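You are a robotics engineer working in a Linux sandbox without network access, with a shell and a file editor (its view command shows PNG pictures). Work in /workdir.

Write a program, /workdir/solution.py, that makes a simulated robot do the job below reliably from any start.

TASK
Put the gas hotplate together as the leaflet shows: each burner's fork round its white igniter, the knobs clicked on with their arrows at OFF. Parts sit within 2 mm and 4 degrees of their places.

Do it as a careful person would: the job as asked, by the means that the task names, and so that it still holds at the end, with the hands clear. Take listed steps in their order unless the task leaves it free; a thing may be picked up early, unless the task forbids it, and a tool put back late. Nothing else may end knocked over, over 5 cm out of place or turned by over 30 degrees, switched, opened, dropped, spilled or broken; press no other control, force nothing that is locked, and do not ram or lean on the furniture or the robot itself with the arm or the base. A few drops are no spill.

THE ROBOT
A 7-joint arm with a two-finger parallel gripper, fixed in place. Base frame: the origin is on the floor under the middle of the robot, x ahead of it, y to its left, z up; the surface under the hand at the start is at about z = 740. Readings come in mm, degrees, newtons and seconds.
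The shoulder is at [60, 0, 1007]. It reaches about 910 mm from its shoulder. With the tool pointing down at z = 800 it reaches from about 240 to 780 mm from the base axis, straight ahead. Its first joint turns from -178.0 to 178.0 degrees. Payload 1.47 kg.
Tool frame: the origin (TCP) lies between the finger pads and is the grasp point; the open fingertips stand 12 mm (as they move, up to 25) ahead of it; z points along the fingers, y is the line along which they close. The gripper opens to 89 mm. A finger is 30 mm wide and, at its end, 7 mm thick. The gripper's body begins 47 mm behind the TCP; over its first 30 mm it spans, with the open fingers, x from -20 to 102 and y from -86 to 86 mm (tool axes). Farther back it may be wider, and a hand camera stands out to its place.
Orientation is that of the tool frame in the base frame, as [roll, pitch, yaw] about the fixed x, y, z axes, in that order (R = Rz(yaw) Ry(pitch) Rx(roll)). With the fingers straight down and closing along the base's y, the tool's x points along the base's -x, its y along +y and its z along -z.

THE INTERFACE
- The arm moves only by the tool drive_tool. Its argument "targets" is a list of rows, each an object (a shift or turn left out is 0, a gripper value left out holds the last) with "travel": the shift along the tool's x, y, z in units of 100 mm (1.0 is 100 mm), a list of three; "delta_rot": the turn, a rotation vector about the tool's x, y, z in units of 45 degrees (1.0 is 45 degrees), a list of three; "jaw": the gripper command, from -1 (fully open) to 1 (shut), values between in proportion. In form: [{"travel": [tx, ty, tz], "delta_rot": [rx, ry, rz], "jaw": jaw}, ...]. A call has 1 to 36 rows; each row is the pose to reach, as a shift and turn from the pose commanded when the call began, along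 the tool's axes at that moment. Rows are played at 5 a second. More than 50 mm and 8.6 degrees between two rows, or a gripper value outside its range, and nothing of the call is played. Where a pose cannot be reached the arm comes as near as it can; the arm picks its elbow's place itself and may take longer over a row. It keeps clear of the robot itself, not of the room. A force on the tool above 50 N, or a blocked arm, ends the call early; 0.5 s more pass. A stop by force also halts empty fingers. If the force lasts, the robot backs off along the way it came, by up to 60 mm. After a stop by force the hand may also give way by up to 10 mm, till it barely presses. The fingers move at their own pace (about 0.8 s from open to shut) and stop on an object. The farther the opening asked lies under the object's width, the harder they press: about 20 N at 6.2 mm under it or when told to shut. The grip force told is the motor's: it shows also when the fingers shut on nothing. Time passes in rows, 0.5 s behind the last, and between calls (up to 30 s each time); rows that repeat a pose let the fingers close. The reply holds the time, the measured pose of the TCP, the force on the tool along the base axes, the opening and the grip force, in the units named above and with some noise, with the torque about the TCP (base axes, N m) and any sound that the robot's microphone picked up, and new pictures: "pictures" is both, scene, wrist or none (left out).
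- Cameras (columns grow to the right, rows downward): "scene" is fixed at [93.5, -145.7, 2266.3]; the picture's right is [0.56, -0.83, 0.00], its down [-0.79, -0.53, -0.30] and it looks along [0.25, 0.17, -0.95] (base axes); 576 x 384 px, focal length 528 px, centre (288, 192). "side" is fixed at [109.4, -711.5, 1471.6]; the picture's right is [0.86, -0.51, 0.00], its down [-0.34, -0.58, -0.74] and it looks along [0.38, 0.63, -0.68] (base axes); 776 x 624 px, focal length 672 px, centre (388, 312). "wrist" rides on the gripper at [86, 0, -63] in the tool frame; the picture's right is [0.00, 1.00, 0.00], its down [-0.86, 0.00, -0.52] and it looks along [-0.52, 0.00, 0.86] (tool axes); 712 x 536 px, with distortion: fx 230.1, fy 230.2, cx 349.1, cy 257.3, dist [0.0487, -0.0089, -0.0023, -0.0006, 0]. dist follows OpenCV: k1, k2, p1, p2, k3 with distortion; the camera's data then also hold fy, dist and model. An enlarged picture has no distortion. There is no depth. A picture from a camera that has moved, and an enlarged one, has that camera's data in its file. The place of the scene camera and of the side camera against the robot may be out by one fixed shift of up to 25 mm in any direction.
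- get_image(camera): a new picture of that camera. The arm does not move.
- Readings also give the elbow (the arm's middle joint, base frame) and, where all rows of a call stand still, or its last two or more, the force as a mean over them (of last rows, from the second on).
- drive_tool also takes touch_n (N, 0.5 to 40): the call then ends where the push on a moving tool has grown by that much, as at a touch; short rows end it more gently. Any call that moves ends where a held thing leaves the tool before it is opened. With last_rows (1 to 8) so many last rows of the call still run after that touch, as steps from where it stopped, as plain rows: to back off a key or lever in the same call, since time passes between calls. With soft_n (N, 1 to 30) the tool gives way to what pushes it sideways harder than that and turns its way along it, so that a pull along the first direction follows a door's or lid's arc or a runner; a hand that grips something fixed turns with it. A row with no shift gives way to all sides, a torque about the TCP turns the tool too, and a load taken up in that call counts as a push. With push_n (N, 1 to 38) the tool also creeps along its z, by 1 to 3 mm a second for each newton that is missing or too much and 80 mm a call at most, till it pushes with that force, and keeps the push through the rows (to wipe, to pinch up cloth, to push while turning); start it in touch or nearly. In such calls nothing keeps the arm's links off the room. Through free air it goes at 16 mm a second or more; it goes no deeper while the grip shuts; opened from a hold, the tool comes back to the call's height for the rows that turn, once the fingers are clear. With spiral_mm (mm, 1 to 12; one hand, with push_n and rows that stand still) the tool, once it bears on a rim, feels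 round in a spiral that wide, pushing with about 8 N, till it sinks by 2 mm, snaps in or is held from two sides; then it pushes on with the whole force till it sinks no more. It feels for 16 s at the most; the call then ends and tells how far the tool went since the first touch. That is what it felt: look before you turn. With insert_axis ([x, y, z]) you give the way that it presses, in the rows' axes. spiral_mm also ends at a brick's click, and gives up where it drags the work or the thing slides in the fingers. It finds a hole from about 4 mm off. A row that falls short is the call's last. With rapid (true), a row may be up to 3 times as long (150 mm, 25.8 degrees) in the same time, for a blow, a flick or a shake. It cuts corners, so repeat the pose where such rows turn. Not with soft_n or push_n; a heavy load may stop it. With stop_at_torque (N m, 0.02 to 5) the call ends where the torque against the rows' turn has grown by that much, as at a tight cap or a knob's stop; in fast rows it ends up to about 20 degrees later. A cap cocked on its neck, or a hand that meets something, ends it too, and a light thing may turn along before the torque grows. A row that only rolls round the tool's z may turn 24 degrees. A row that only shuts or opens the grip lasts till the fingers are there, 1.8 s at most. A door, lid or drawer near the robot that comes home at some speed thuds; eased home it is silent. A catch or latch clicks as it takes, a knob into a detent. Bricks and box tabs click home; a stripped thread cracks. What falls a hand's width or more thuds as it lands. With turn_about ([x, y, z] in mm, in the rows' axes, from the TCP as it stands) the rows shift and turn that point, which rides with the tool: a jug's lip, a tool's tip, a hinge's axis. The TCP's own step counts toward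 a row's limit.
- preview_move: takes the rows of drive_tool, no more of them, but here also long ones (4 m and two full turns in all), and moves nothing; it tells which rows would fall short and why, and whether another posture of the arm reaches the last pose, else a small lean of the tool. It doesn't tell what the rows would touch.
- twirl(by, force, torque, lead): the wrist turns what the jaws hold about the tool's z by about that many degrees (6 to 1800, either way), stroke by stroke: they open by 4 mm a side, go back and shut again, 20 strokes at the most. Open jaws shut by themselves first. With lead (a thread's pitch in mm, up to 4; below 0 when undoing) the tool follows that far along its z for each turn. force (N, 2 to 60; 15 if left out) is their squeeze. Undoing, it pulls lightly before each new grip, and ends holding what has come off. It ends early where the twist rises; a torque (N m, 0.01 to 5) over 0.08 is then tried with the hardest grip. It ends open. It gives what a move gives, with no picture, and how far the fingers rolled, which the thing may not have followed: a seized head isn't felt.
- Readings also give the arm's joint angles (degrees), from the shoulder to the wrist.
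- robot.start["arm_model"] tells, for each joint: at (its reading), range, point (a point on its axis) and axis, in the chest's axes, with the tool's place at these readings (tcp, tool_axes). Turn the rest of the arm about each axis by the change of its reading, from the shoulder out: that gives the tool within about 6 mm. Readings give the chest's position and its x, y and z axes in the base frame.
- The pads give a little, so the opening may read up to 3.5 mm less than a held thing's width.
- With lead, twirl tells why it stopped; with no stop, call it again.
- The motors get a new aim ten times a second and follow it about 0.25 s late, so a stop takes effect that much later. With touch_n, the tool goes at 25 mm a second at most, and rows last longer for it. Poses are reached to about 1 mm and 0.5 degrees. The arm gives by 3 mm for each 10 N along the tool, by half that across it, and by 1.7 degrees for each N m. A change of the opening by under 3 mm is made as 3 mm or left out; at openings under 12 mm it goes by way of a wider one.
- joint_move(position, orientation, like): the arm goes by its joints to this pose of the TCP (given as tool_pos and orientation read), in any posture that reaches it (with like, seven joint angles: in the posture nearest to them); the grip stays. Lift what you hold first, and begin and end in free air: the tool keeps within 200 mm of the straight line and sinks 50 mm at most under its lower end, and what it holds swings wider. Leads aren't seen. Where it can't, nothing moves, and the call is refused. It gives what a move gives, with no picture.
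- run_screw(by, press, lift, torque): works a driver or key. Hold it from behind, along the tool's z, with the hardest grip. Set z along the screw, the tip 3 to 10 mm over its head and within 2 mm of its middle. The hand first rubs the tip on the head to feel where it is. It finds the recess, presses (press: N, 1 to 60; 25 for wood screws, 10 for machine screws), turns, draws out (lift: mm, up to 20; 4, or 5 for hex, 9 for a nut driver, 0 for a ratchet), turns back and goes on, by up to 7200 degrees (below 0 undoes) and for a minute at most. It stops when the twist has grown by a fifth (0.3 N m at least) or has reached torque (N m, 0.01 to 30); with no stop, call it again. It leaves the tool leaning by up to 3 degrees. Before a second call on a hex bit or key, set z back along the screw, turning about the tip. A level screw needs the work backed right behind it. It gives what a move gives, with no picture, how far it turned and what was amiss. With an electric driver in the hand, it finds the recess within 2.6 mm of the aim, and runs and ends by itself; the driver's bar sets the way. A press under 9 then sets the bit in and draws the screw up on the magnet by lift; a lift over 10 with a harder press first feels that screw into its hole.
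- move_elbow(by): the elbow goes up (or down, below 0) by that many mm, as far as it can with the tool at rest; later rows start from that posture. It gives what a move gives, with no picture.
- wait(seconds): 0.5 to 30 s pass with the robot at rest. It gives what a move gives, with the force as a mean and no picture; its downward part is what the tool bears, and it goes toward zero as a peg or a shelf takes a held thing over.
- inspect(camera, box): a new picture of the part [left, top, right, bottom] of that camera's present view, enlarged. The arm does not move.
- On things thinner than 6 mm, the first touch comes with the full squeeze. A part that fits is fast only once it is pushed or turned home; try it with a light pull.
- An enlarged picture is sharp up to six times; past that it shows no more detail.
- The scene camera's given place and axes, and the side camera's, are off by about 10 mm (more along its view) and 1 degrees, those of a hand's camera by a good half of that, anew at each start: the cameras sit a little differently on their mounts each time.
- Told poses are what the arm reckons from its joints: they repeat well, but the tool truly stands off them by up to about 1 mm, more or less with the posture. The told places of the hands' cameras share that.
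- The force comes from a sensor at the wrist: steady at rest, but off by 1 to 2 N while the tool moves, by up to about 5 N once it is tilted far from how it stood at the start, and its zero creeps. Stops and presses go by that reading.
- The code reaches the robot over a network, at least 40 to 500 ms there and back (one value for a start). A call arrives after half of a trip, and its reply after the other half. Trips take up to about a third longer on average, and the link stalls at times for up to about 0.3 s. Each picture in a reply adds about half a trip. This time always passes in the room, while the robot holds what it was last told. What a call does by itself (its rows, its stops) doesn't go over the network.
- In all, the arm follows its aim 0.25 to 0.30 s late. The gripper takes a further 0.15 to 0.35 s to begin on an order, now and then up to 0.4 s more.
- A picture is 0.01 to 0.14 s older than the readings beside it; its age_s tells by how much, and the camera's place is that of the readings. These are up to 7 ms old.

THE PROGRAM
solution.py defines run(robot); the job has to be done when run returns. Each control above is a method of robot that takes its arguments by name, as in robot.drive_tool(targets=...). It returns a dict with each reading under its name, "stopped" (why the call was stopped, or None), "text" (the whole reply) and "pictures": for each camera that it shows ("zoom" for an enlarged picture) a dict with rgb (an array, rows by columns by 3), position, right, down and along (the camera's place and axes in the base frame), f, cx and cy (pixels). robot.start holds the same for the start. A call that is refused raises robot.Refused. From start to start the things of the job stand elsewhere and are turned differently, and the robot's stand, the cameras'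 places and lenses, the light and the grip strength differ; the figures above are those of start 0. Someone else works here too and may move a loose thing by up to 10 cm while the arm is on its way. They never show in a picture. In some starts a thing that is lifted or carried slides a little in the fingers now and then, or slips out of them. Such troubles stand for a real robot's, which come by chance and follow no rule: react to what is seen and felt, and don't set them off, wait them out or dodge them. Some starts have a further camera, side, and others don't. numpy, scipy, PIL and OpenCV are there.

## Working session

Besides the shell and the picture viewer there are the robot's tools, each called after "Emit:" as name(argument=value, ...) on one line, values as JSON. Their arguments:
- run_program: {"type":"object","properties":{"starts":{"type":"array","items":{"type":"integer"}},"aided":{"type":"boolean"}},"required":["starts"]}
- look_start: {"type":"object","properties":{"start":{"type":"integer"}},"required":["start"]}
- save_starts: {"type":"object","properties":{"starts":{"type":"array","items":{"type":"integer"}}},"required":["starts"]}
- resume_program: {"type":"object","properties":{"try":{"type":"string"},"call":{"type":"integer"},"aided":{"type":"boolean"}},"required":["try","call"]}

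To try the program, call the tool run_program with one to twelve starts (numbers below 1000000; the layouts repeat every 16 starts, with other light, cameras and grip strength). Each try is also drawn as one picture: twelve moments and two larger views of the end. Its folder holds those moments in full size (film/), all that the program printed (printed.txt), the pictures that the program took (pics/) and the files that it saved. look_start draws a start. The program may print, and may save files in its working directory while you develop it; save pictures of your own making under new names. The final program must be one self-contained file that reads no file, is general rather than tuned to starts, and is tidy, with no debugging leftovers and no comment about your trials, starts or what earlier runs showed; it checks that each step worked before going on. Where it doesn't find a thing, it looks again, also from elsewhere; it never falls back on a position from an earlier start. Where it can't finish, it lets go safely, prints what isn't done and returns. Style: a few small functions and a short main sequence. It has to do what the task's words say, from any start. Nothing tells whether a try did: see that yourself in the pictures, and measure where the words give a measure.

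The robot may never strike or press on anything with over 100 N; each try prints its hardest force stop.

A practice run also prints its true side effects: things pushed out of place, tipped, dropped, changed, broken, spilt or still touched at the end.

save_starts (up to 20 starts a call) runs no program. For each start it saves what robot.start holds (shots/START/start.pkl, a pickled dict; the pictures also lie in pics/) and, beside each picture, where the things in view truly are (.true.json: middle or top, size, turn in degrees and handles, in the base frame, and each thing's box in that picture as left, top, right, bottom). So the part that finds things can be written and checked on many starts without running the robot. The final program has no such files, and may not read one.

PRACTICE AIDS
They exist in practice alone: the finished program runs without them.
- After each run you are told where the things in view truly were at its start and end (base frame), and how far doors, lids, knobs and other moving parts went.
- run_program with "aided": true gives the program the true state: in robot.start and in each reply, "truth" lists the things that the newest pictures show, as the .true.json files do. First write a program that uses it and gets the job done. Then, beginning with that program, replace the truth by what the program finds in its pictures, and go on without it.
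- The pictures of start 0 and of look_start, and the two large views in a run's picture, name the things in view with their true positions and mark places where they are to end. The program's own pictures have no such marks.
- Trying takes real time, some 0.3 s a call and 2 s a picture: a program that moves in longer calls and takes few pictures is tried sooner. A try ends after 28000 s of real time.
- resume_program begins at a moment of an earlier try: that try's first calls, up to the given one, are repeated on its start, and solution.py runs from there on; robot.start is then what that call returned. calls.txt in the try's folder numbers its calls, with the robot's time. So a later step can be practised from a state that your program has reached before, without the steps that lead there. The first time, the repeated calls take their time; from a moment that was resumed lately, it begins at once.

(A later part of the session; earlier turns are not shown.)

View /workdir/v/a.png

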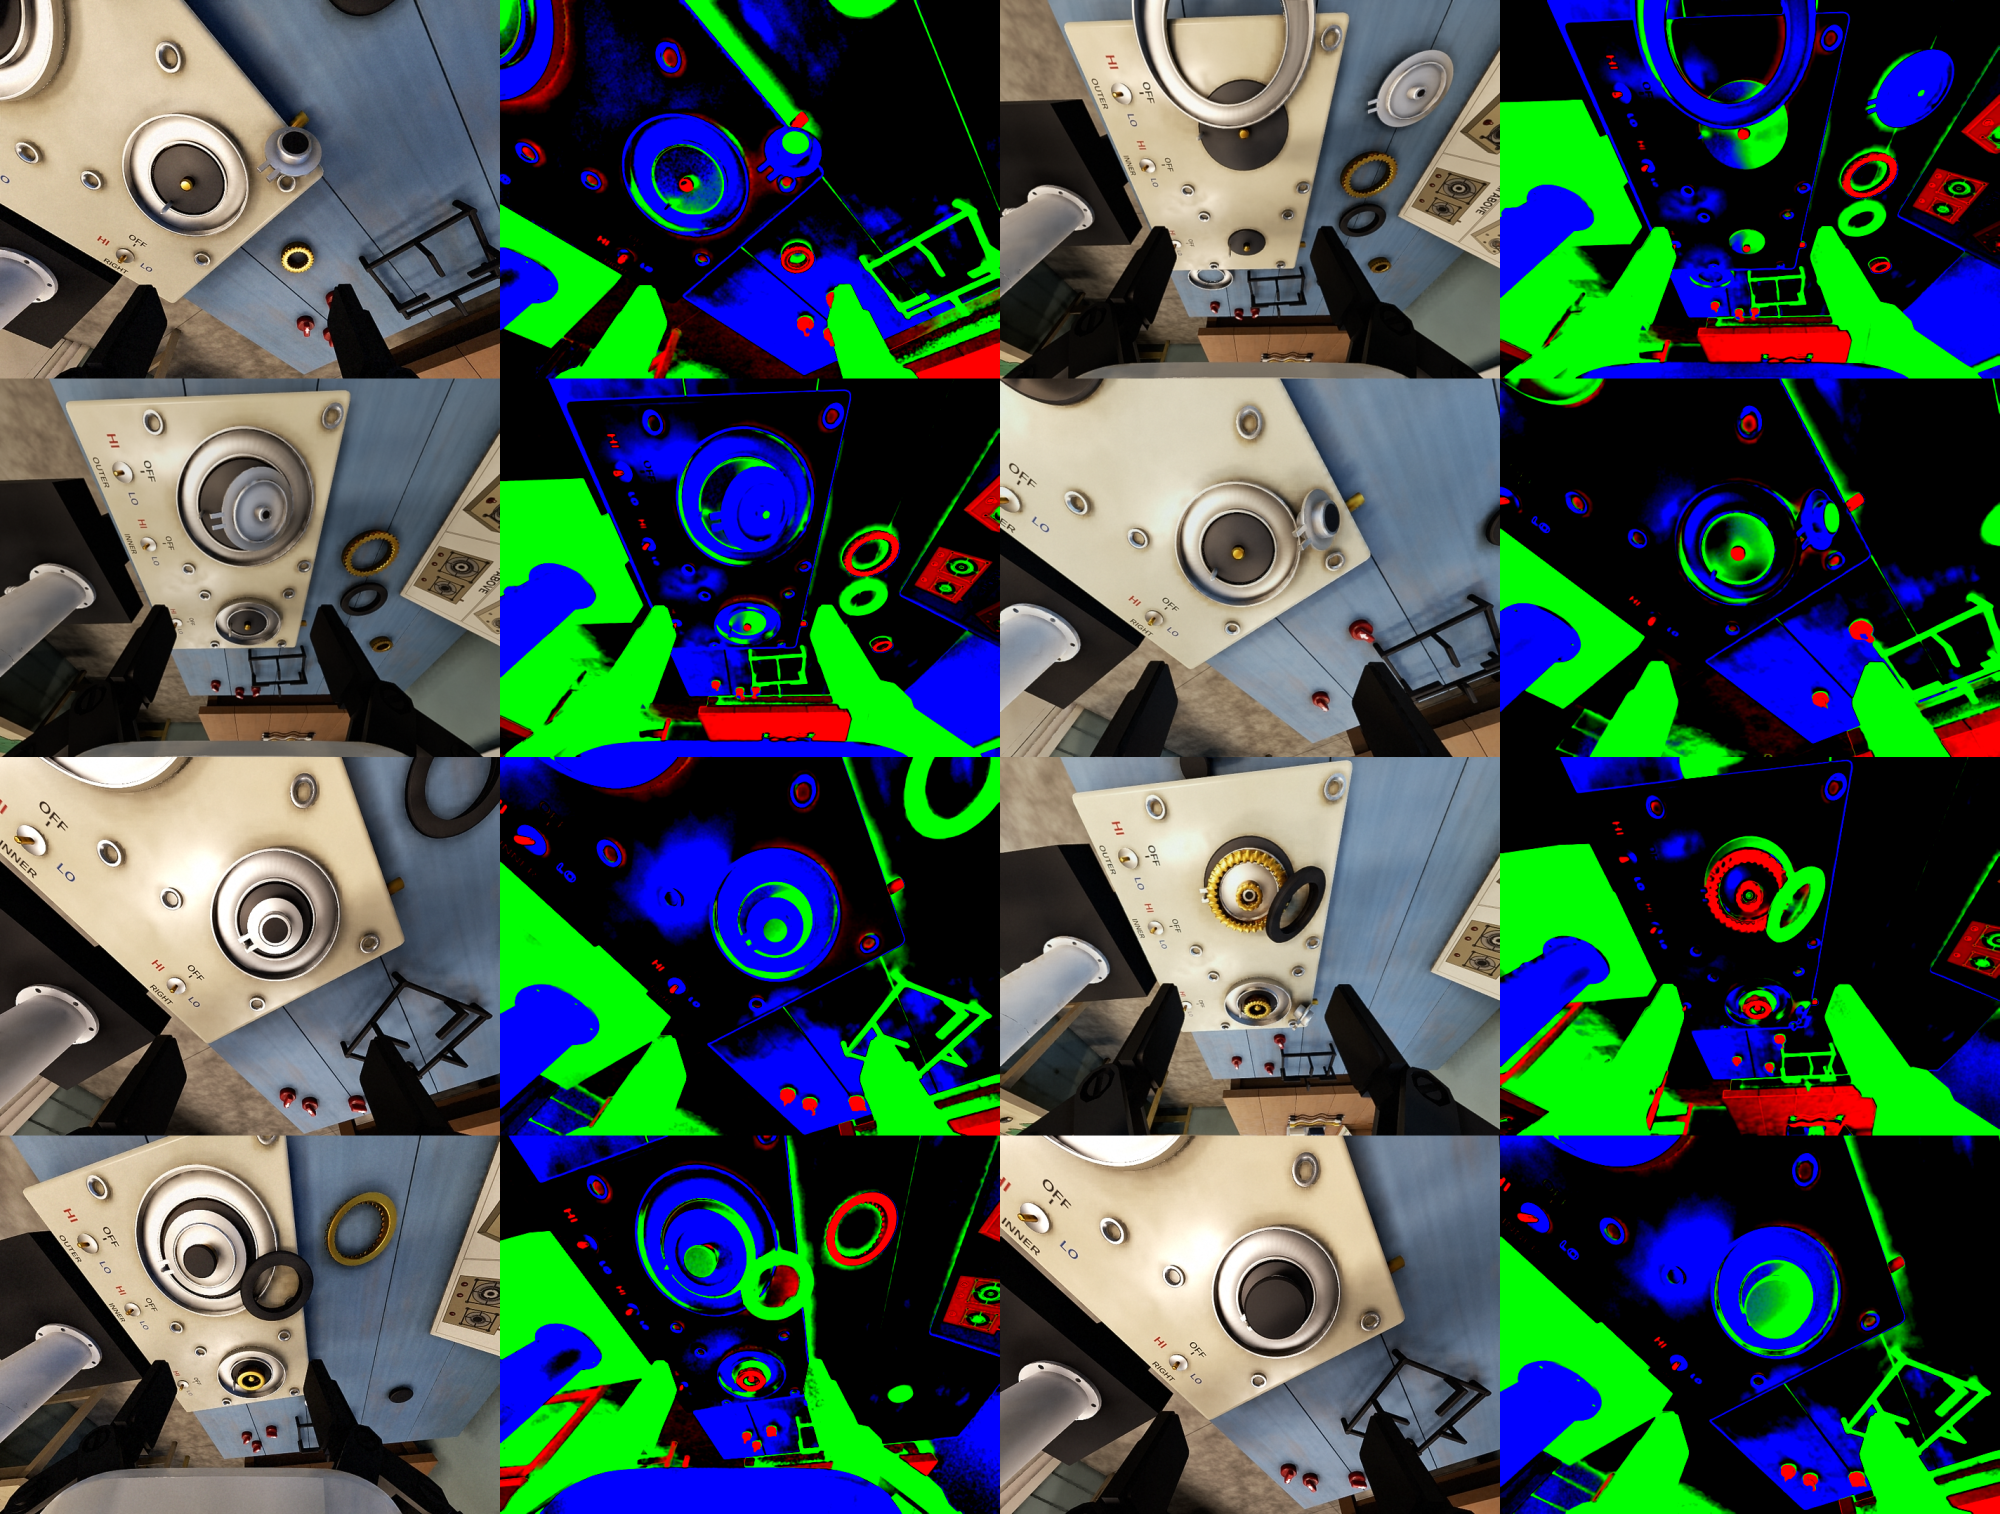

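```bash
cd /workdir && ls -la . src dbg && wc -l src/*.py && cat src/a_geometry.py src/b_parts.py
```

```text
.:
total 236
drwxr-xr-x 11 agent agent  4096 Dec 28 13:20 .
drwxr-xr-x 22 root  root   4096 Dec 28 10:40 ..
drwxr-xr-x  2 agent agent  4096 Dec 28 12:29 __pycache__
-rwxr-xr-x  1 agent agent   117 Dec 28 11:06 build.sh
-rw-r--r--  1 agent agent   435 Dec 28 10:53 cal1.pkl
-rw-r--r--  1 agent agent   600 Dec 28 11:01 cal1b.pkl
-rw-r--r--  1 agent agent 14047 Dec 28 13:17 cases.pkl
drwxr-xr-x  2 agent agent  4096 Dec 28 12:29 dbg
-rw-r--r--  1 agent agent  3026 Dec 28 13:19 dev.py
-rw-r--r--  1 agent agent  2889 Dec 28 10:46 devlib.py
-rw-r--r--  1 agent agent  4367 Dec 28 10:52 geo.py
-rwxr-xr-x  1 agent agent   184 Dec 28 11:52 lg.sh
-rw-r--r--  1 agent agent  1410 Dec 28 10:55 m.py
-rw-r--r--  1 agent agent  1423 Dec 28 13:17 mkcases.py
drwxr-xr-x  2 agent agent  4096 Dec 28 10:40 pics
-rwxr-xr-x  1 agent agent   622 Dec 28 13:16 rec.sh
-rw-r--r--  1 agent agent  3073 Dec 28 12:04 refine.py
drwxr-xr-x 34 agent agent  4096 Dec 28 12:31 runs
-rw-r--r--  1 agent agent   576 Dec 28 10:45 sheet.py
drwxr-xr-x 18 agent agent  4096 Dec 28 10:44 shots
-rw-r--r--  1 agent agent   148 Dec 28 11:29 show.py
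-rw-r--r--  1 agent agent 56291 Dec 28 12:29 solution.py
drwxr-xr-x  2 agent agent  4096 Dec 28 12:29 src
drwxr-xr-x  2 agent agent  4096 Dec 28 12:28 src_v15
drwxr-xr-x  3 agent agent  4096 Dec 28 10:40 start0
-rw-r--r--  1 agent agent   920 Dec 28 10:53 t1.py
-rw-r--r--  1 agent agent   671 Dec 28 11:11 t10.py
-rw-r--r--  1 agent agent  1571 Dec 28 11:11 t11.py
-rw-r--r--  1 agent agent  1222 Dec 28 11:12 t12.py
-rw-r--r--  1 agent agent   750 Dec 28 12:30 t13.py
-rw-r--r--  1 agent agent   428 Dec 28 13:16 t14.py
-rw-r--r--  1 agent agent   527 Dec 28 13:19 t15.py
-rw-r--r--  1 agent agent   746 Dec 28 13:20 t16.py
-rw-r--r--  1 agent agent   861 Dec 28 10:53 t2.py
-rw-r--r--  1 agent agent  1655 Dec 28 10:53 t3.py
-rw-r--r--  1 agent agent  1883 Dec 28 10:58 t4.py
-rw-r--r--  1 agent agent   945 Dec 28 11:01 t5.py
-rw-r--r--  1 agent agent   541 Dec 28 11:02 t6.py
-rw-r--r--  1 agent agent  2234 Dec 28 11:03 t7.py
-rw-r--r--  1 agent agent  1382 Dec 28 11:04 t8.py
-rw-r--r--  1 agent agent   528 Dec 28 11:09 t9.py
drwxr-xr-x  2 agent agent  4096 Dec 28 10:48 v

dbg:
total 36
drwxr-xr-x  2 agent agent 4096 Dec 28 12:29 .
drwxr-xr-x 11 agent agent 4096 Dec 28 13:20 ..
-rw-r--r--  1 agent agent 1815 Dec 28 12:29 drop.py
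-rw-r--r--  1 agent agent  452 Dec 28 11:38 grasp.py
-rw-r--r--  1 agent agent 1388 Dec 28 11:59 grate.py
-rw-r--r--  1 agent agent 4955 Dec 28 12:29 log.py
-rw-r--r--  1 agent agent  964 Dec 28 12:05 lost.py
-rw-r--r--  1 agent agent 1128 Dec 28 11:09 survey.py

src:
total 72
drwxr-xr-x  2 agent agent  4096 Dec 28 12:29 .
drwxr-xr-x 11 agent agent  4096 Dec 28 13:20 ..
-rw-r--r--  1 agent agent  2083 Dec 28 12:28 a_geometry.py
-rw-r--r--  1 agent agent  7871 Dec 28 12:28 b_parts.py
-rw-r--r--  1 agent agent  6207 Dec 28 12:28 c_arm.py
-rw-r--r--  1 agent agent 10021 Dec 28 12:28 d_vision.py
-rw-r--r--  1 agent agent  5515 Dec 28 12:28 e_survey.py
-rw-r--r--  1 agent agent  3129 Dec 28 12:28 f_job.py
-rw-r--r--  1 agent agent  5958 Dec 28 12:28 g_find.py
-rw-r--r--  1 agent agent  6887 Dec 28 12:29 h_handle.py
-rw-r--r--  1 agent agent  1850 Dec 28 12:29 i_main.py
   73 src/a_geometry.py
  158 src/b_parts.py
  132 src/c_arm.py
  189 src/d_vision.py
  112 src/e_survey.py
   68 src/f_job.py
  123 src/g_find.py
  153 src/h_handle.py
   55 src/i_main.py
 1063 total
"""Puts the gas hotplate together, in the order of its leaflet.

The hand camera is calibrated on the hotplate. Each part is then found by its colour, measured by
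fitting its known edges, picked up, measured again in the fingers, lowered on to its seat by touch
and checked. Lengths are in mm, angles in degrees; poses are 4 x 4 matrices.
"""
from contextlib import suppress
from dataclasses import dataclass

import cv2
import numpy as np
from numpy.linalg import inv, norm
from scipy.spatial.transform import Rotation

UP = np.array([0.0, 0.0, 1.0])


class Trouble(Exception):
    """A step did not work out."""


# ---------------------------------------------------------------- poses

def frame(*values):
    """The pose for a shift and a rotation vector: x, y, z, rx, ry, rz (0 where left out)."""
    return frames(np.r_[values, np.zeros(6 - len(values))])


def frames(values):
    """The same as frame, for an array of such rows."""
    poses = np.zeros(values.shape[:-1] + (4, 4))
    poses[..., :3, :3] = Rotation.from_rotvec(values[..., 3:], degrees=True).as_matrix()
    poses[..., :3, 3] = values[..., :3]
    poses[..., 3, 3] = 1
    return poses


def values_of(pose):
    """The inverse of frames."""
    turn = Rotation.from_matrix(pose[..., :3, :3]).as_rotvec(degrees=True)
    return np.concatenate([pose[..., :3, 3], turn], axis=-1)


def spin(angle):
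    return frame(0, 0, 0, 0, 0, angle)


def raised(pose, by):
    return frame(0, 0, by) @ pose


def apply(pose, points):
    return np.asarray(points, float) @ np.swapaxes(pose[..., :3, :3], -1, -2) + pose[..., None, :3, 3]


def wrap(angle, period=360):
    return (angle + period / 2) % period - period / 2


def heading(pose):
    """The turn about the vertical, read from the pose's y axis."""
    return np.degrees(np.arctan2(-pose[..., 0, 1], pose[..., 1, 1]))


def lean(pose):
    """The angle between the pose's z axis and the vertical line."""
    return np.degrees(np.arccos(np.minimum(abs(pose[..., 2, 2]), 1)))


def unit(vectors):
    return vectors / norm(vectors, axis=-1, keepdims=True)


# ---------------------------------------------------------------- the hotplate and its parts
# A shape is a list of edge samples. Each holds four corners of the solid's cross-section (the one
# that stands out most, as seen from the camera, makes the edge), the edge's direction and its
# shade: 1 where the solid is brighter than what lies beside it, -1 where darker, 0 if unknown.

def samples(points, along, section, shade):
    out = np.cross(along, UP)
    corners = [points + side * out + z * UP for side, z in (section * 4)[:4]]
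    return np.stack(corners + [along, np.full_like(along, shade)], axis=1)


def circle(section, shade=0, hole=False, at=(0, 0)):
    """The outline of a turned solid, or of a hole in one; section lists (radius, height)."""
    count = int(np.clip(section[0][0] * 3.1, 31, 101))
    angle = np.arange(count) * 2 * np.pi / count
    way = -1 if hole else 1
    along = way * np.c_[-np.sin(angle), np.cos(angle), 0 * angle]
    return samples(np.r_[at, 0.0], along, [(way * r, z) for r, z in section], shade)


def line(start, end, section, shade=0, step=1.5):
    """A straight edge with the solid on its left; section lists (way to the right, height)."""
    start, end = np.r_[start, 0.0], np.r_[end, 0.0]
    count = max(2, int(norm(end - start) / step))
    points = start + np.outer((np.arange(count) + 0.5) / count, end - start)
    return samples(points, np.tile(unit(end - start), (count, 1)), section, shade)


def bar(start, end, half, low, high, shade=0, step=1.5):
    """Both long edges of a level bar."""
    section = [(half, low), (half, high)]
    return np.vstack([line(start, end, section, shade, step), line(end, start, section, shade, step)])


def drip_ring(outer, inner):
    return np.vstack([circle([(outer, 0), (outer, 14)]), circle([(outer - 2, 14)], 1, hole=True),
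                      circle([(inner + 1.2, 0), (inner, 7.5)], hole=True), circle([(inner + 2, 6.5)])])


def burner_body(flange, dot, top):
    prongs = [bar((x, -flange - 1), (x, -flange - 11.5), 2.5, 17.8, 17.8, 1, 1) for x in (-6.4, 6.4)]
    tips = [line((x - 2, -flange - 12.1), (x + 2, -flange - 12.1), [(0, 17.8)], 1, 1) for x in (-6.4, 6.4)]
    return np.vstack([circle([(flange, 17.8)]), circle([(flange, 14), (flange, 17.8)]),
                      circle([(dot, top)], -1)] + prongs + tips)


def flame_ring(outer, inner, top, bore=None):
    edges = [circle([(outer, 0), (outer, top)]), circle([(outer, top)]), circle([(inner, top)], hole=True)]
    if bore:
        edges.append(circle([(bore, 0), (inner, top)], hole=True))
    return np.vstack(edges)


def cap(outer, inner=None):
    edges = [circle([(outer, 6), (outer, 12), (outer - 2, 14)], -1)]
    if inner:
        edges.append(circle([(inner, 14)], hole=True))
    return np.vstack(edges)


def grate(half):
    edges = []
    for x, y in ((1, 0), (0, 1), (-1, 0), (0, -1)):
        out, side = np.array([x, y]), np.array([-y, x])
        edges.append(bar(half * out - (half - 6) * side, half * out + (half - 6) * side, 3.3, 25.3, 31.5, -1, 7))
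        edges.append(bar(32 * out, (half - 5) * out, 3.4, 58.3, 66, -1, 5))
    return np.vstack(edges)


def knob():
    arrow = [(0, 14.3), (-4.5, 5.5), (-1.9, 5.5), (-1.9, -2.8), (1.9, -2.8), (1.9, 5.5), (4.5, 5.5)]
    edges = [line(a, b, [(0, 27.1)], 1, 1) for a, b in zip(arrow, arrow[1:] + arrow[:1])]
    return np.vstack(edges + [circle([(17.9, 0), (17.9, 12), (15.9, 14)])])


@dataclass(eq=False)
class Part:
    """A part, in its own frame: the origin is the middle of its underside."""
    name: str
    shape: np.ndarray
    colour: str
    radii: tuple        # inner and outer radius of the face that shows this colour
    face: float         # that face's height
    hold: tuple         # where the fingertips go; they close along y
    width: float        # the opening when it is held
    seat: tuple         # its place on the hotplate
    entry: float        # it may meet the hotplate from this far over its seat
    period: int = 0     # the least turn that leaves it the same; 0 for a round part
    gap: float = 0      # the fingers stop it this far over its seat
    pose: np.ndarray = None
    lost: bool = False
    done: bool = False


# The hotplate's frame: the origin is on its top, under the large burner; y points away from the knobs.
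DECK = 60
OUTLINE = [(-120, -194), (340, -194), (340, 116), (-120, 116)]
LARGE, SMALL = (0, 0), (235, 0)
PLATES = [(LARGE, 62), (SMALL, 40)]
IGNITERS = [(0, -57), (235, -35)]
STEMS = [(-50, -151), (50, -151), (235, -151)]
SOCKETS = [(x + i * half, j * half) for x, half in ((0, 97), (235, 78)) for i in (-1, 1) for j in (-1, 1)]
PLATE_EDGES = np.vstack([circle([(r - 0.2, 0), (r - 0.2, 3.8), (r - 1.4, 5)], -1, at=at) for at, r in PLATES])
FITTING_EDGES = np.vstack([circle([(11, 0), (11, 6)], at=at) for at in SOCKETS]
                          + [circle([(8, 6)], at=at) for at in SOCKETS]
                          + [circle([(12, 0), (12, 3)], at=at) for at in STEMS])


def leaflet_parts():
    """The loose parts, in the order in which the leaflet puts them on."""
    return [
        Part("large drip ring", drip_ring(89, 62.4), "white", (63, 89), 9, (0, 87.4, 4), 3, (*LARGE, 0), 38),
        Part("small drip ring", drip_ring(67.3, 40.8), "white", (41, 67), 9, (0, 65.4, 4), 3.5, (*SMALL, 0), 38),
        Part("large burner body", burner_body(50, 4.9, 31), "white", (0, 50), 18, (0, 0, 19.5), 18,
             (*LARGE, 5.5), 19, 360),
        Part("small burner body", burner_body(28, 12.5, 28.7), "white", (0, 28), 18, (0, 0, 19.5), 33,
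             (*SMALL, 5.5), 19, 360),
        Part("inner flame crown", flame_ring(15.8, 10.6, 21), "brass", (9.5, 16), 21, (0, 0, 6), 31,
             (*LARGE, 25.5), 12),
        Part("large flame ring", flame_ring(48.6, 37.3, 17, 39.5), "brass", (36.3, 48), 17, (0, 41.3, 3), 14,
             (*LARGE, 25.5), 22, gap=5),
        Part("small flame ring", flame_ring(26.9, 18.2, 17, 18), "brass", (17, 26.5), 17, (0, 0, 4), 53,
             (*SMALL, 25.5), 12),
        Part("inner burner disc", cap(18), "black", (0, 18), 12, (0, 0, 4), 36, (*LARGE, 40.5), 7),
        Part("black ring cap", cap(50.8, 35), "black", (35, 50), 12, (0, 41.2, 4), 19, (*LARGE, 36.5), 19),
        Part("small burner disc", cap(29), "black", (0, 29), 12, (0, 0, 4), 58, (*SMALL, 36.5), 7),
        Part("large grate", grate(97), "black", (94, 100), 29, (42, 0, 50.5), 7, (*LARGE, 0), 16, 90),
        Part("small grate", grate(78), "black", (75, 81), 29, (43, 0, 52.5), 7, (*SMALL, 0), 16, 90),
    ] + [Part("red gas knob", knob(), "red", (0, 18), 14, (0, 0, 14.5), 12, (*at, 3), 14, 360) for at in STEMS]


def face_points(part):
    """Points on the face that shows a part's colour, in its own frame."""
    angle = np.radians(np.arange(0, 360, 4))
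    ways = np.c_[np.cos(angle), np.sin(angle)]
    if part.period == 90:
        ways /= abs(ways).max(axis=1, keepdims=True)
    points = np.vstack([radius * ways for radius in np.arange(part.radii[0] + 3, part.radii[1] - 2, 5)])
    return np.c_[points, np.full(len(points), part.face)]


def solid_points(part):
    """Points on a part's outside, in its own frame."""
    points = np.vstack([part.shape[:, :4].reshape(-1, 3), face_points(part)])
    return np.unique(np.vstack([points, points * (1, 1, 0)]).round(), axis=0)


TILTS = np.array([0, 12, 20, 26, 32, 38, 44])


def grips(part):
    """The tool's poses on a part: by turn about the part, by side of the camera, by tilt (camera up)."""
    turns = [90] if part.colour == "red" else range(0, 360, 90 if part.period == 90 else 10)
    tilted = [frame(-max(15 - tilt / 2, 5), 0, 0, 0, tilt) @ frame(15, 0, -tip_depth(part.width)) for tilt in TILTS]
    return np.array([[spin(turn) @ frame(*part.hold, 0, 0, side) @ frame(0, 0, 0, 180) @ tilted for side in (180, 0)]
                     for turn in turns])
```

```bash
cd /workdir && cat src/c_arm.py src/d_vision.py src/e_survey.py
```

```text
# ---------------------------------------------------------------- the arm

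SHOULDER = np.array([60.0, 0.0, 1007.0])
WIDEST = 89


def tip_depth(width):
    """How far the fingertips stand ahead of the TCP: they swing on links of 55 mm."""
    return np.sqrt(55 ** 2 - (width / 2 - 8.9) ** 2) - 29.5


def hand_boxes(width):
    """The fingers and the gripper's body as boxes (least corner, greatest corner) in the tool frame."""
    gap, tip = width / 2, tip_depth(width)
    finger = np.array([[(-15, gap, tip - 39), (15, gap + 7, tip)],
                       [(-8, gap, tip - 39), (8, gap + 13, tip - 11)],
                       [(-17, gap, tip - 55), (17, gap + 28, tip - 36)],
                       [(-17, gap, -95), (17, min(gap + 65, 86), tip - 55)]])
    return np.vstack([finger, np.sort(finger * (1, -1, 1), axis=1), [[(-20, -50, -170), (20, 50, -47)]]])


def hand_points(width):
    """Points all over the hand, with its camera and the wrist."""
    mounts = [[(68, -20, -95), (108, 20, -42)], [(-60, -17, -130), (-20, 17, -75)], [(-48, -48, -290), (48, 48, -130)]]
    grids = [np.meshgrid(*map(np.linspace, low, high, np.minimum((high - low) // 10 + 2, 5).astype(int)))
             for low, high in np.vstack([hand_boxes(width), mounts])]
    return np.vstack([np.reshape(grid, (3, -1)).T for grid in grids])


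def bearing(pose):
    """The direction from the shoulder to a pose."""
    return np.degrees(np.arctan2(pose[..., 1, 3], pose[..., 0, 3] - SHOULDER[0]))


def wrist_roll(tool):
    """0 where the camera is on the hand's far side. The last joint cannot pass 180."""
    return wrap(heading(tool) + 180 - bearing(tool))


def hand_pose(point, roll=0, tilt=0):
    """The tool pointing down at a point, at this wrist roll, then tilted with its camera up."""
    at = frame(*point)
    return at @ spin(bearing(at) + roll) @ frame(0, 0, 0, 180) @ frame(0, 0, 0, 0, tilt)


def between(start, goal, step):
    """Poses from the start to a goal that is turned little against it."""
    change = values_of(inv(start) @ goal)
    count = int(max(norm(change[:3]) / step, norm(change[3:]) / 7.5)) + 1
    return list(start @ frames(np.outer(np.arange(1, count + 1) / count, change)))


def strain(tool):
    """What tool poses cost the arm: near full stretch, at the end of the roll, or with a straight wrist."""
    along = tool[..., :3, 2]
    flange = tool[..., :3, 3] - 247 * along - SHOULDER
    outward = unit(flange - along * np.sum(flange * along, axis=-1, keepdims=True))
    wrist = flange - 76 * outward
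    reach = norm(wrist, axis=-1)
    droop = np.arccos(np.clip((reach ** 2 + 352 ** 2 - 298 ** 2) / (2 * 352 * reach), -1, 1))[..., None]
    forearm = unit(wrist) * np.cos(droop) - unit(UP - unit(wrist) * unit(wrist)[..., 2:]) * np.sin(droop)
    bend = np.degrees(np.arccos(np.clip(np.sum(forearm * along, axis=-1), -1, 1)))
    return (np.maximum(reach - 600, 0) * 0.5 + np.maximum(reach - 635, 0) * 20 + np.maximum(200 - reach, 0)
            + np.maximum(abs(wrist_roll(tool)) - 125, 0) ** 2 * 0.05 + np.maximum(30 - bend, 0) * 2)


class Arm:
    """Drives the tool through poses given in the base frame."""

    def __init__(self, robot):
        self.robot = robot
        self.note(robot.start)
        self.aim = self.pose

    def note(self, reply):
        self.reply = reply
        self.width = reply["width"]
        self.pose = frame(*reply["tool_pos"])
        self.pose[:3, :3] = Rotation.from_euler("xyz", reply["orientation"], degrees=True).as_matrix()

    def play(self, poses, opening=None, **options):
        """One call, one row a pose. Tells whether it ran to its end."""
        steps = values_of(inv(self.aim) @ np.array(poses))
        rows = [{"travel": (step[:3] / 100).tolist(), "delta_rot": (step[3:] / 45).tolist()} for step in steps]
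        if opening is not None:
            rows = [dict(row, jaw=float(np.clip(1 - 2 * opening / WIDEST, -1, 1))) for row in rows]
        self.note(self.robot.drive_tool(targets=rows, **options))
        complete = not self.reply["stopped"] and not any(key.startswith("out of reach") for key in self.reply)
        self.aim = poses[-1] @ frames(values_of(inv(poses[-1]) @ self.pose) / 4) if complete else self.pose
        return complete

    def path(self, goal, step):
        """Poses on the straight line to the goal, turning the way that the last joint allows."""
        start, joint = self.aim, self.reply["joint angles"][6]
        roll = wrap(wrist_roll(start) + joint) - joint
        turn = wrist_roll(goal) - roll + wrap(bearing(goal) - bearing(start))
        if abs(wrap(turn)) < 15:
            turn = wrap(turn)
        rest = values_of(inv(start) @ spin(-turn) @ goal)[3:]
        shift = goal[:3, 3] - start[:3, 3]
        count = int(max(norm(shift) / step, (abs(turn) + norm(rest)) / 7.5)) + 1
        poses = []
        for share in np.arange(1, count + 1) / count:
            poses.append(spin(share * turn) @ start @ frame(0, 0, 0, *share * rest))
            poses[-1][:3, 3] = start[:3, 3] + share * shift
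        return poses

    def follow(self, poses, opening=None, **options):
        return all(self.play(poses[k:k + 36], opening, **options) for k in range(0, len(poses), 36))

    def go(self, goal, opening=None, step=40, **options):
        return self.follow(between(self.aim, goal, step), opening, **options)

    def insist(self, complete):
        if not complete:
            raise Trouble(f"the arm did not get to its goal: {self.reply['stopped'] or 'out of reach'}")

    def is_twisted(self):
        """Whether the arm has drifted from its plain posture: elbow up, wrist bent down."""
        _, _, upper_arm, _, forearm, wrist, _ = self.reply["joint angles"]
        return max(abs(upper_arm), abs(forearm)) > 50 or wrist < 10

    def untwist(self, goal):
        orientation = Rotation.from_matrix(goal[:3, :3]).as_euler("xyz", degrees=True)
        self.note(self.robot.joint_move(position=goal[:3, 3].tolist(), orientation=orientation.tolist(),
                                        like=[float(bearing(goal)), -20, 0, 115, 0, 85, 0]))
        self.aim = self.pose

    def set_fingers(self, opening):
        self.play([self.aim] * 3, opening)


# ---------------------------------------------------------------- measuring with the hand camera

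class View:
    """An enlarged (and so undistorted) picture, with the pose of the hand that took it."""

    def __init__(self, picture, eye):
        self.rgb = picture["rgb"].astype(np.float32)
        self.focal, self.centre = picture["f"], np.array([picture["cx"], picture["cy"]])
        self.eye, self.width = eye, eye.arm.width
        self.tool = told_pose(picture) @ inv(eye.told_mount)
        self.tool[:3, 3] = eye.arm.pose[:3, 3]
        bluish = self.rgb[(self.rgb[..., 2] > 1.2 * self.rgb[..., 0]) & (self.rgb[..., 2] > 60)]
        if len(bluish) > self.rgb[..., 0].size / 10:
            eye.table_colour = np.median(bluish, axis=0)
        self.table_colour = eye.table_colour

    @property
    def camera(self):
        return self.tool @ self.eye.mount

    def pixels(self, points):
        local = (points - self.camera[:3, 3]) @ self.camera[:3, :3]
        return self.centre + self.focal * local[..., :2] / np.maximum(local[..., 2:], 1)

    def colours(self, points, blur=0.8):
        """The colours at a table of points; blur is in pixels."""
        image = cv2.GaussianBlur(self.rgb, (0, 0), blur)
        return cv2.remap(image, self.pixels(points).astype(np.float32), None, cv2.INTER_LINEAR,
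                         borderMode=cv2.BORDER_REPLICATE)

    def shows(self, points):
        """Which points lie in the picture and not behind the hand."""
        pixels = self.pixels(points)
        free = np.all((pixels > 4) & (pixels < np.array(self.rgb.shape[1::-1]) - 5), axis=-1)
        lens = self.eye.mount[:3, 3]
        rays = (points - self.tool[:3, 3]) @ self.tool[:3, :3] - lens + 1e-9
        for low, high in hand_boxes(self.width):
            near, far = (low - 1.5 - lens) / rays, (high + 1.5 - lens) / rays
            enter, leave = np.minimum(near, far).max(axis=-1), np.maximum(near, far).min(axis=-1)
            free &= (enter > leave) | (enter > 1)
        return free

    def edges(self, shape, poses):
        """Where a shape's edges lie as seen from here, and the directions across them."""
        lens = apply(inv(poses), [self.camera[:3, 3]])
        across = unit(np.cross(shape[:, 0] - lens, shape[:, 4]))
        outermost = np.einsum("nkd,...nd->...nk", shape[:, :4], across).argmax(axis=-1)
        return apply(poses, shape[np.arange(len(shape)), outermost]), across @ np.swapaxes(poses[..., :3, :3], -1, -2)

    def contrast(self, points, across, shade, scale):
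        """How strong an edge is at each of a table of points, between samples about scale mm to its sides."""
        pixel = norm(points.mean(axis=(0, 1)) - self.camera[:3, 3]) / self.focal
        half = max(scale, 1.3 * pixel)
        step = np.subtract(*np.split(self.colours(np.hstack([points - half * across, points + half * across]),
                                                  0.6 * half / pixel), 2, axis=1))
        return norm(step, axis=-1) * (shade * step.sum(axis=-1) >= 0)


def told_pose(picture):
    pose = frame(*picture["position"])
    pose[:3, :3] = Rotation.from_matrix(np.c_[picture["right"], picture["down"], picture["along"]]).as_matrix()
    return pose


class Eye:
    """The hand camera. Its mount is its pose in the tool frame."""

    def __init__(self, robot, arm):
        self.robot, self.arm = robot, arm
        picture = robot.start["pictures"]["wrist"]
        self.lens = np.array([[picture["f"], 0, picture["cx"]], [0, picture.get("fy", picture["f"]), picture["cy"]], [0, 0, 1]])
        self.distortion = np.array(picture.get("dist", np.zeros(5)), float)
        self.size = np.array(picture["rgb"].shape[1::-1])
        self.mount = self.told_mount = inv(arm.pose) @ told_pose(picture)
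        self.table_colour = np.array([90.0, 115.0, 150.0])

    def look(self, points=None):
        """A picture that takes in these points, or the whole view."""
        middle = half = self.size / 2
        if points is not None:
            local = apply(inv(self.arm.pose @ self.mount), points)
            rays = np.clip(local / np.maximum(local[:, 2:], 1), -1.7, 1.7)
            pixels = cv2.projectPoints(rays, np.zeros(3), np.zeros(3), self.lens, self.distortion)[0][:, 0]
            low, high = np.clip(pixels.min(axis=0), 0, self.size), np.clip(pixels.max(axis=0), 0, self.size)
            half = half * np.clip(np.max((high - low) / self.size) * 1.1, 1 / 7, 1)
            middle = np.clip((low + high) / 2, half, self.size - half)
        box = np.r_[middle - half, middle + half].round().astype(int).tolist()
        return View(self.robot.inspect(camera="wrist", box=box)["pictures"]["zoom"], self)


def extent(shape, pose, margin):
    """Points round a shape, to frame a picture of it."""
    points = shape[:, :4].reshape(-1, 3)[::3]
    return apply(pose, np.vstack([points + margin * np.array(way) for way in ((1, 0, 0), (-1, 0, 0), (0, 1, 0), (0, -1, 0))]))


def edge_score(shape, views, poses, scale):
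    """For each pose, how well the shape's edges fall on edges of the pictures."""
    total = 0
    for view in views:
        seen = view.shows(view.edges(shape, poses[0])[0])
        if seen.any():
            strength = view.contrast(*view.edges(shape[seen], poses), shape[seen, 5, 0], scale)
            total = total + np.sum(strength / (strength + 40), axis=1)
    return total + np.zeros(len(poses))


def search(shape, views, pose, spread, pivot):
    """The best pose within about a spread of this one, by random trials that close in."""
    random = np.random.default_rng(0)
    shape = shape[random.permutation(len(shape))[:160]]
    levers = norm(shape[:, 0] - pivot[:3, 3], axis=1).mean() * np.pi / 180
    reach = np.max(spread * [1, 1, 1, levers, levers, levers])
    trials, size = np.zeros((1, 6)), reach
    while True:
        trials = trials[np.arange(500) % len(trials)]
        trials[20:] += random.normal(size=(480, 6)) * np.minimum(spread, size / np.r_[1, 1, 1, levers, levers, levers])
        poses = pose @ pivot @ frames(trials) @ inv(pivot)
        score = edge_score(shape, views, poses, max(size / 3, 0.3)) - 0.5 * np.sum((trials / spread) ** 2, axis=1)
        trials = trials[np.argsort(-score)[:20]]
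        if size < 0.5:
            return pose @ pivot @ frames(trials[0]) @ inv(pivot)
        size *= 0.55


def edge_offsets(shape, view, pose, reach):
    """For each edge sample in view: its place, the direction across it, the way to the picture's edge, a weight."""
    points, across = view.edges(shape, pose)
    seen = view.shows(points)
    points, across, ways = points[seen], across[seen], np.linspace(-reach, reach, 31)
    if not seen.any():
        return points, across, np.zeros(0), np.zeros(0)
    strength = view.contrast(points[:, None] + ways[:, None] * across[:, None], across[:, None], shape[seen, 5, :1], reach / 8)
    left, mid, right = strength[:, :-2], strength[:, 1:-1], strength[:, 2:]
    peaks = mid * (mid >= left) * (mid > right)
    rows, best = np.arange(len(points)), np.argmax(peaks * np.exp(-(ways[1:-1] / reach) ** 2), axis=1)
    left, mid, right, peak = (a[rows, best] for a in (left, mid, right, peaks))
    fraction = np.clip(0.5 * (right - left) / np.maximum(2 * mid - left - right, 1e-6), -1, 1)
    return points, across, ways[best + 1] + fraction * (ways[1] - ways[0]), peak ** 2 / (peak ** 2 + 15 ** 2)


def motion_rows(points, across, pose):
    """How far edges move across themselves for small shifts and turns about a pose."""
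    across = across @ pose[:3, :3]
    return np.hstack([across, np.radians(np.cross(apply(inv(pose), points), across))])


def robust_step(rows, offsets, weights, scale, spread, so_far):
    """The change that best closes the offsets, ignoring stray ones; the total change is expected within spread."""
    step = np.zeros(len(spread))
    for _ in range(6):
        weight = weights / (1 + ((offsets - rows @ step) / scale) ** 2) / 0.6 ** 2
        step = np.linalg.solve((rows.T * weight) @ rows + np.diag(spread ** -2.0),
                               (rows.T * weight) @ offsets - so_far / spread ** 2)
    return step


def fit(shape, views, pose, spread, pivot=np.eye(4)):
    """A shape's pose, and the share of its edges that the pictures confirm.

    spread tells how far off the given pose may be: three shifts and three turns, in the pivot's frame."""
    spread = np.maximum(spread, 1e-3)
    found = search(shape, views, pose, spread, pivot)
    for reach in (1.5, 1.0, 0.8, 0.8):
        points, across, offsets, weights = map(np.concatenate, zip(*[edge_offsets(shape, v, found, reach) for v in views]))
        rows = motion_rows(points, across, found @ pivot)
        step = robust_step(rows, offsets, weights, reach / 4, spread, values_of(inv(pose @ pivot) @ found @ pivot))
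        found = found @ pivot @ frames(step) @ inv(pivot)
    confirmed = np.sum(weights * (abs(offsets - rows @ step) < 0.4))
    return found, confirmed / max(len(weights), len(shape) / 3)


def calibrate(eye, views, base):
    """Fits the camera's mount and the hotplate's pose together to views of its two plates."""
    spread, start = np.array([50, 50, 20, 0.05, 0.05, 20, 8, 8, 8, 1.5, 1.5, 1.5]), base
    for reach in (14, 10, 6, 4, 2.5, 1.5, 1.2):
        rows, offsets, weights = [], [], []
        for view in views:
            points, across, offset, weight = edge_offsets(PLATE_EDGES, view, base, reach)
            rows.append(np.hstack([motion_rows(points, across, base), -motion_rows(points, across, view.camera)]))
            offsets.append(offset)
            weights.append(weight)
        rows, offsets, weights = map(np.concatenate, (rows, offsets, weights))
        so_far = np.r_[values_of(inv(start) @ base), values_of(inv(eye.told_mount) @ eye.mount)]
        step = robust_step(rows, offsets, weights, reach / 2.5, spread, so_far)
        base, eye.mount = base @ frames(step[:6]), eye.mount @ frames(step[6:])
    return base, np.mean(weights * (abs(offsets - rows @ step) < 0.8))


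# ---------------------------------------------------------------- finding things on the table
# A map is an array over the table, with a row for each y and a column for each x.

CELL = 2
LEAFLET_SLOPE = 2.5
CORNER = np.array([100, -860])
MAP = CORNER + CELL * np.dstack(np.meshgrid(np.arange(510), np.arange(860))).astype(float)


def cells(points):
    """The maps' column and row under each point."""
    return np.clip(np.rint((points[..., :2] - CORNER) / CELL), 0, np.array(MAP.shape[1::-1]) - 1).astype(np.int32)


def ramp(values, zero, one):
    return np.clip((values - zero) / (one - zero), 0, 1)


def tints(colours):
    """How much colours, given as shares of the table's, look like the table and like each kind of part."""
    red, green, blue = np.moveaxis(colours, -1, 0)
    warmth, redness = (red - blue) / (red + blue + 0.1), ramp((red - green) / (red + green + 0.1), 0.3, 0.5)
    neutral = ramp(warmth, 0.45, 0.33)
    return {"table": ramp(warmth, 0.1, 0.06) * ramp(green, 0.3, 0.5),
            "white": ramp(warmth + 0.15 * (green - 1), 0.05, 0.11) * ramp(green, 0.45, 0.65) * neutral,
            "cream": ramp(warmth, 0.1, 0.16) * ramp(green, 1, 1.25) * neutral,
            "black": ramp(green, 0.65, 0.4) * neutral,
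            "brass": (1 - neutral) * (1 - redness) * ramp(green, 0.25, 0.45),
            "red": redness}


def tint_maps(views, height):
    """Maps of the tints at this height, with the uneven light taken out; 0 where no picture reaches."""
    points = np.dstack([MAP, np.full(MAP.shape[:2], height)])
    total, weights, coarse = 1e-6, 1e-6, points[2::5, 2::5]
    for view in views:
        weight = view.shows(coarse) * unit(coarse - view.camera[:3, 3])[..., 2] ** 6
        weight = cv2.resize(cv2.erode(weight, np.ones((3, 3))), MAP.shape[1::-1])[..., None]
        total, weights = total + weight * view.colours(points, 0.5) / view.table_colour, weights + weight
    colours = np.float32(total / weights)
    bare = np.float32((colours[..., :1] < 1.25 * colours[..., 2:]) & (abs(colours[..., 1:2] - 1.05) < 0.35))
    table = (cv2.blur(colours * bare, (70, 70)) + 0.02) / (cv2.blur(bare, (70, 70))[..., None] + 0.02)
    return {name: tint * (weights[..., 0] > 1e-4) for name, tint in tints(colours / table).items()}


def shows_colour(part, pose, views):
    """The share of a part's face that would have the part's colour in the pictures, with the part at this pose."""
    points = apply(pose, face_points(part))[None]
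    shares = [tints(view.colours(points) / view.table_colour)[part.colour][view.shows(points)] for view in views]
    return np.sum(np.concatenate(shares)) / max(sum(map(len, shares)), points.shape[1])


def match(inside, outside, depth, size, period):
    """The place and turn at which an outline best has one map inside it and the other round it, and its score.

    depth tells for points (x, y) how far inside the outline they lie."""
    steps = np.arange(-(size // CELL) - 8, size // CELL + 9) * CELL
    grid = np.dstack([*np.meshgrid(steps, steps), np.zeros((len(steps),) * 2)])
    best = -1, None
    for turn in range(0, period or 1, 4):
        inward = depth((grid @ spin(turn)[:3, :3])[..., :2])
        score = 1
        for layer, zone in ((inside, inward > 0), (outside, (inward < -4) & (inward > -12))):
            score = score * cv2.filter2D(np.float32(layer), -1, np.float32(zone / zone.sum()))
        _, peak, _, (column, row) = cv2.minMaxLoc(score)
        if peak > best[0]:
            best = peak, frame(*MAP[row, column], 0, 0, 0, turn)
    return best


def deck_depth(points):
    """How far points lie inside the hotplate's bare top."""
    low, high = np.array(OUTLINE[0]), np.array(OUTLINE[2])
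    rim = np.minimum(points - low, high - points).min(axis=-1)
    return np.min([rim] + [norm(points - at, axis=-1) - radius for at, radius in PLATES], axis=0)


def find_hotplate(views, height):
    cream = tint_maps(views, height)["cream"]
    score, pose = match(cream, 1 - cream, deck_depth, 400, 360)
    if score < 0.5:
        raise Trouble("the hotplate is not to be seen")
    return raised(pose, height)


def find_part(part, views, floor, free):
    """Where a part lies on a surface, looked for where the map free is set. None if it is not there."""
    inner, outer = part.radii
    order = np.inf if part.period == 90 else 2

    def depth(points):
        radius = norm(points, order, axis=-1)
        return np.minimum(outer - radius, radius - inner if inner else outer)

    looks = tint_maps(views, floor + part.face)
    score, pose = match(looks[part.colour] * free, (1 - looks[part.colour] + looks["table"]) / 2,
                        depth, int(outer * 1.5), part.period % 360)
    return raised(pose, floor) if score > 0.4 else None


def table_and_leaflet(views, base):
    """A map of the table's top round the hotplate, and one of how high the leaflet stands over it."""
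    blue = tint_maps(views, base[2, 3] - DECK)["table"] > 0.5
    blue = cv2.morphologyEx(np.uint8(blue), cv2.MORPH_OPEN, np.ones((15, 15)))
    top = cv2.fillConvexPoly(np.zeros_like(blue), cv2.convexHull(cv2.findNonZero(blue)), 1)
    cv2.fillConvexPoly(top, cells(apply(base, np.c_[OUTLINE, np.zeros(4)])), 0)
    paper = cv2.morphologyEx(top & ~blue, cv2.MORPH_OPEN, np.ones((110, 15)))
    paper[MAP[..., 0] < base[0, 3] + 200] = 0
    behind = np.maximum.accumulate(cv2.dilate(paper, np.ones((15, 9))), axis=1)
    return top & ~behind, np.minimum(np.cumsum(behind, axis=1) * CELL * LEAFLET_SLOPE, 400)
```

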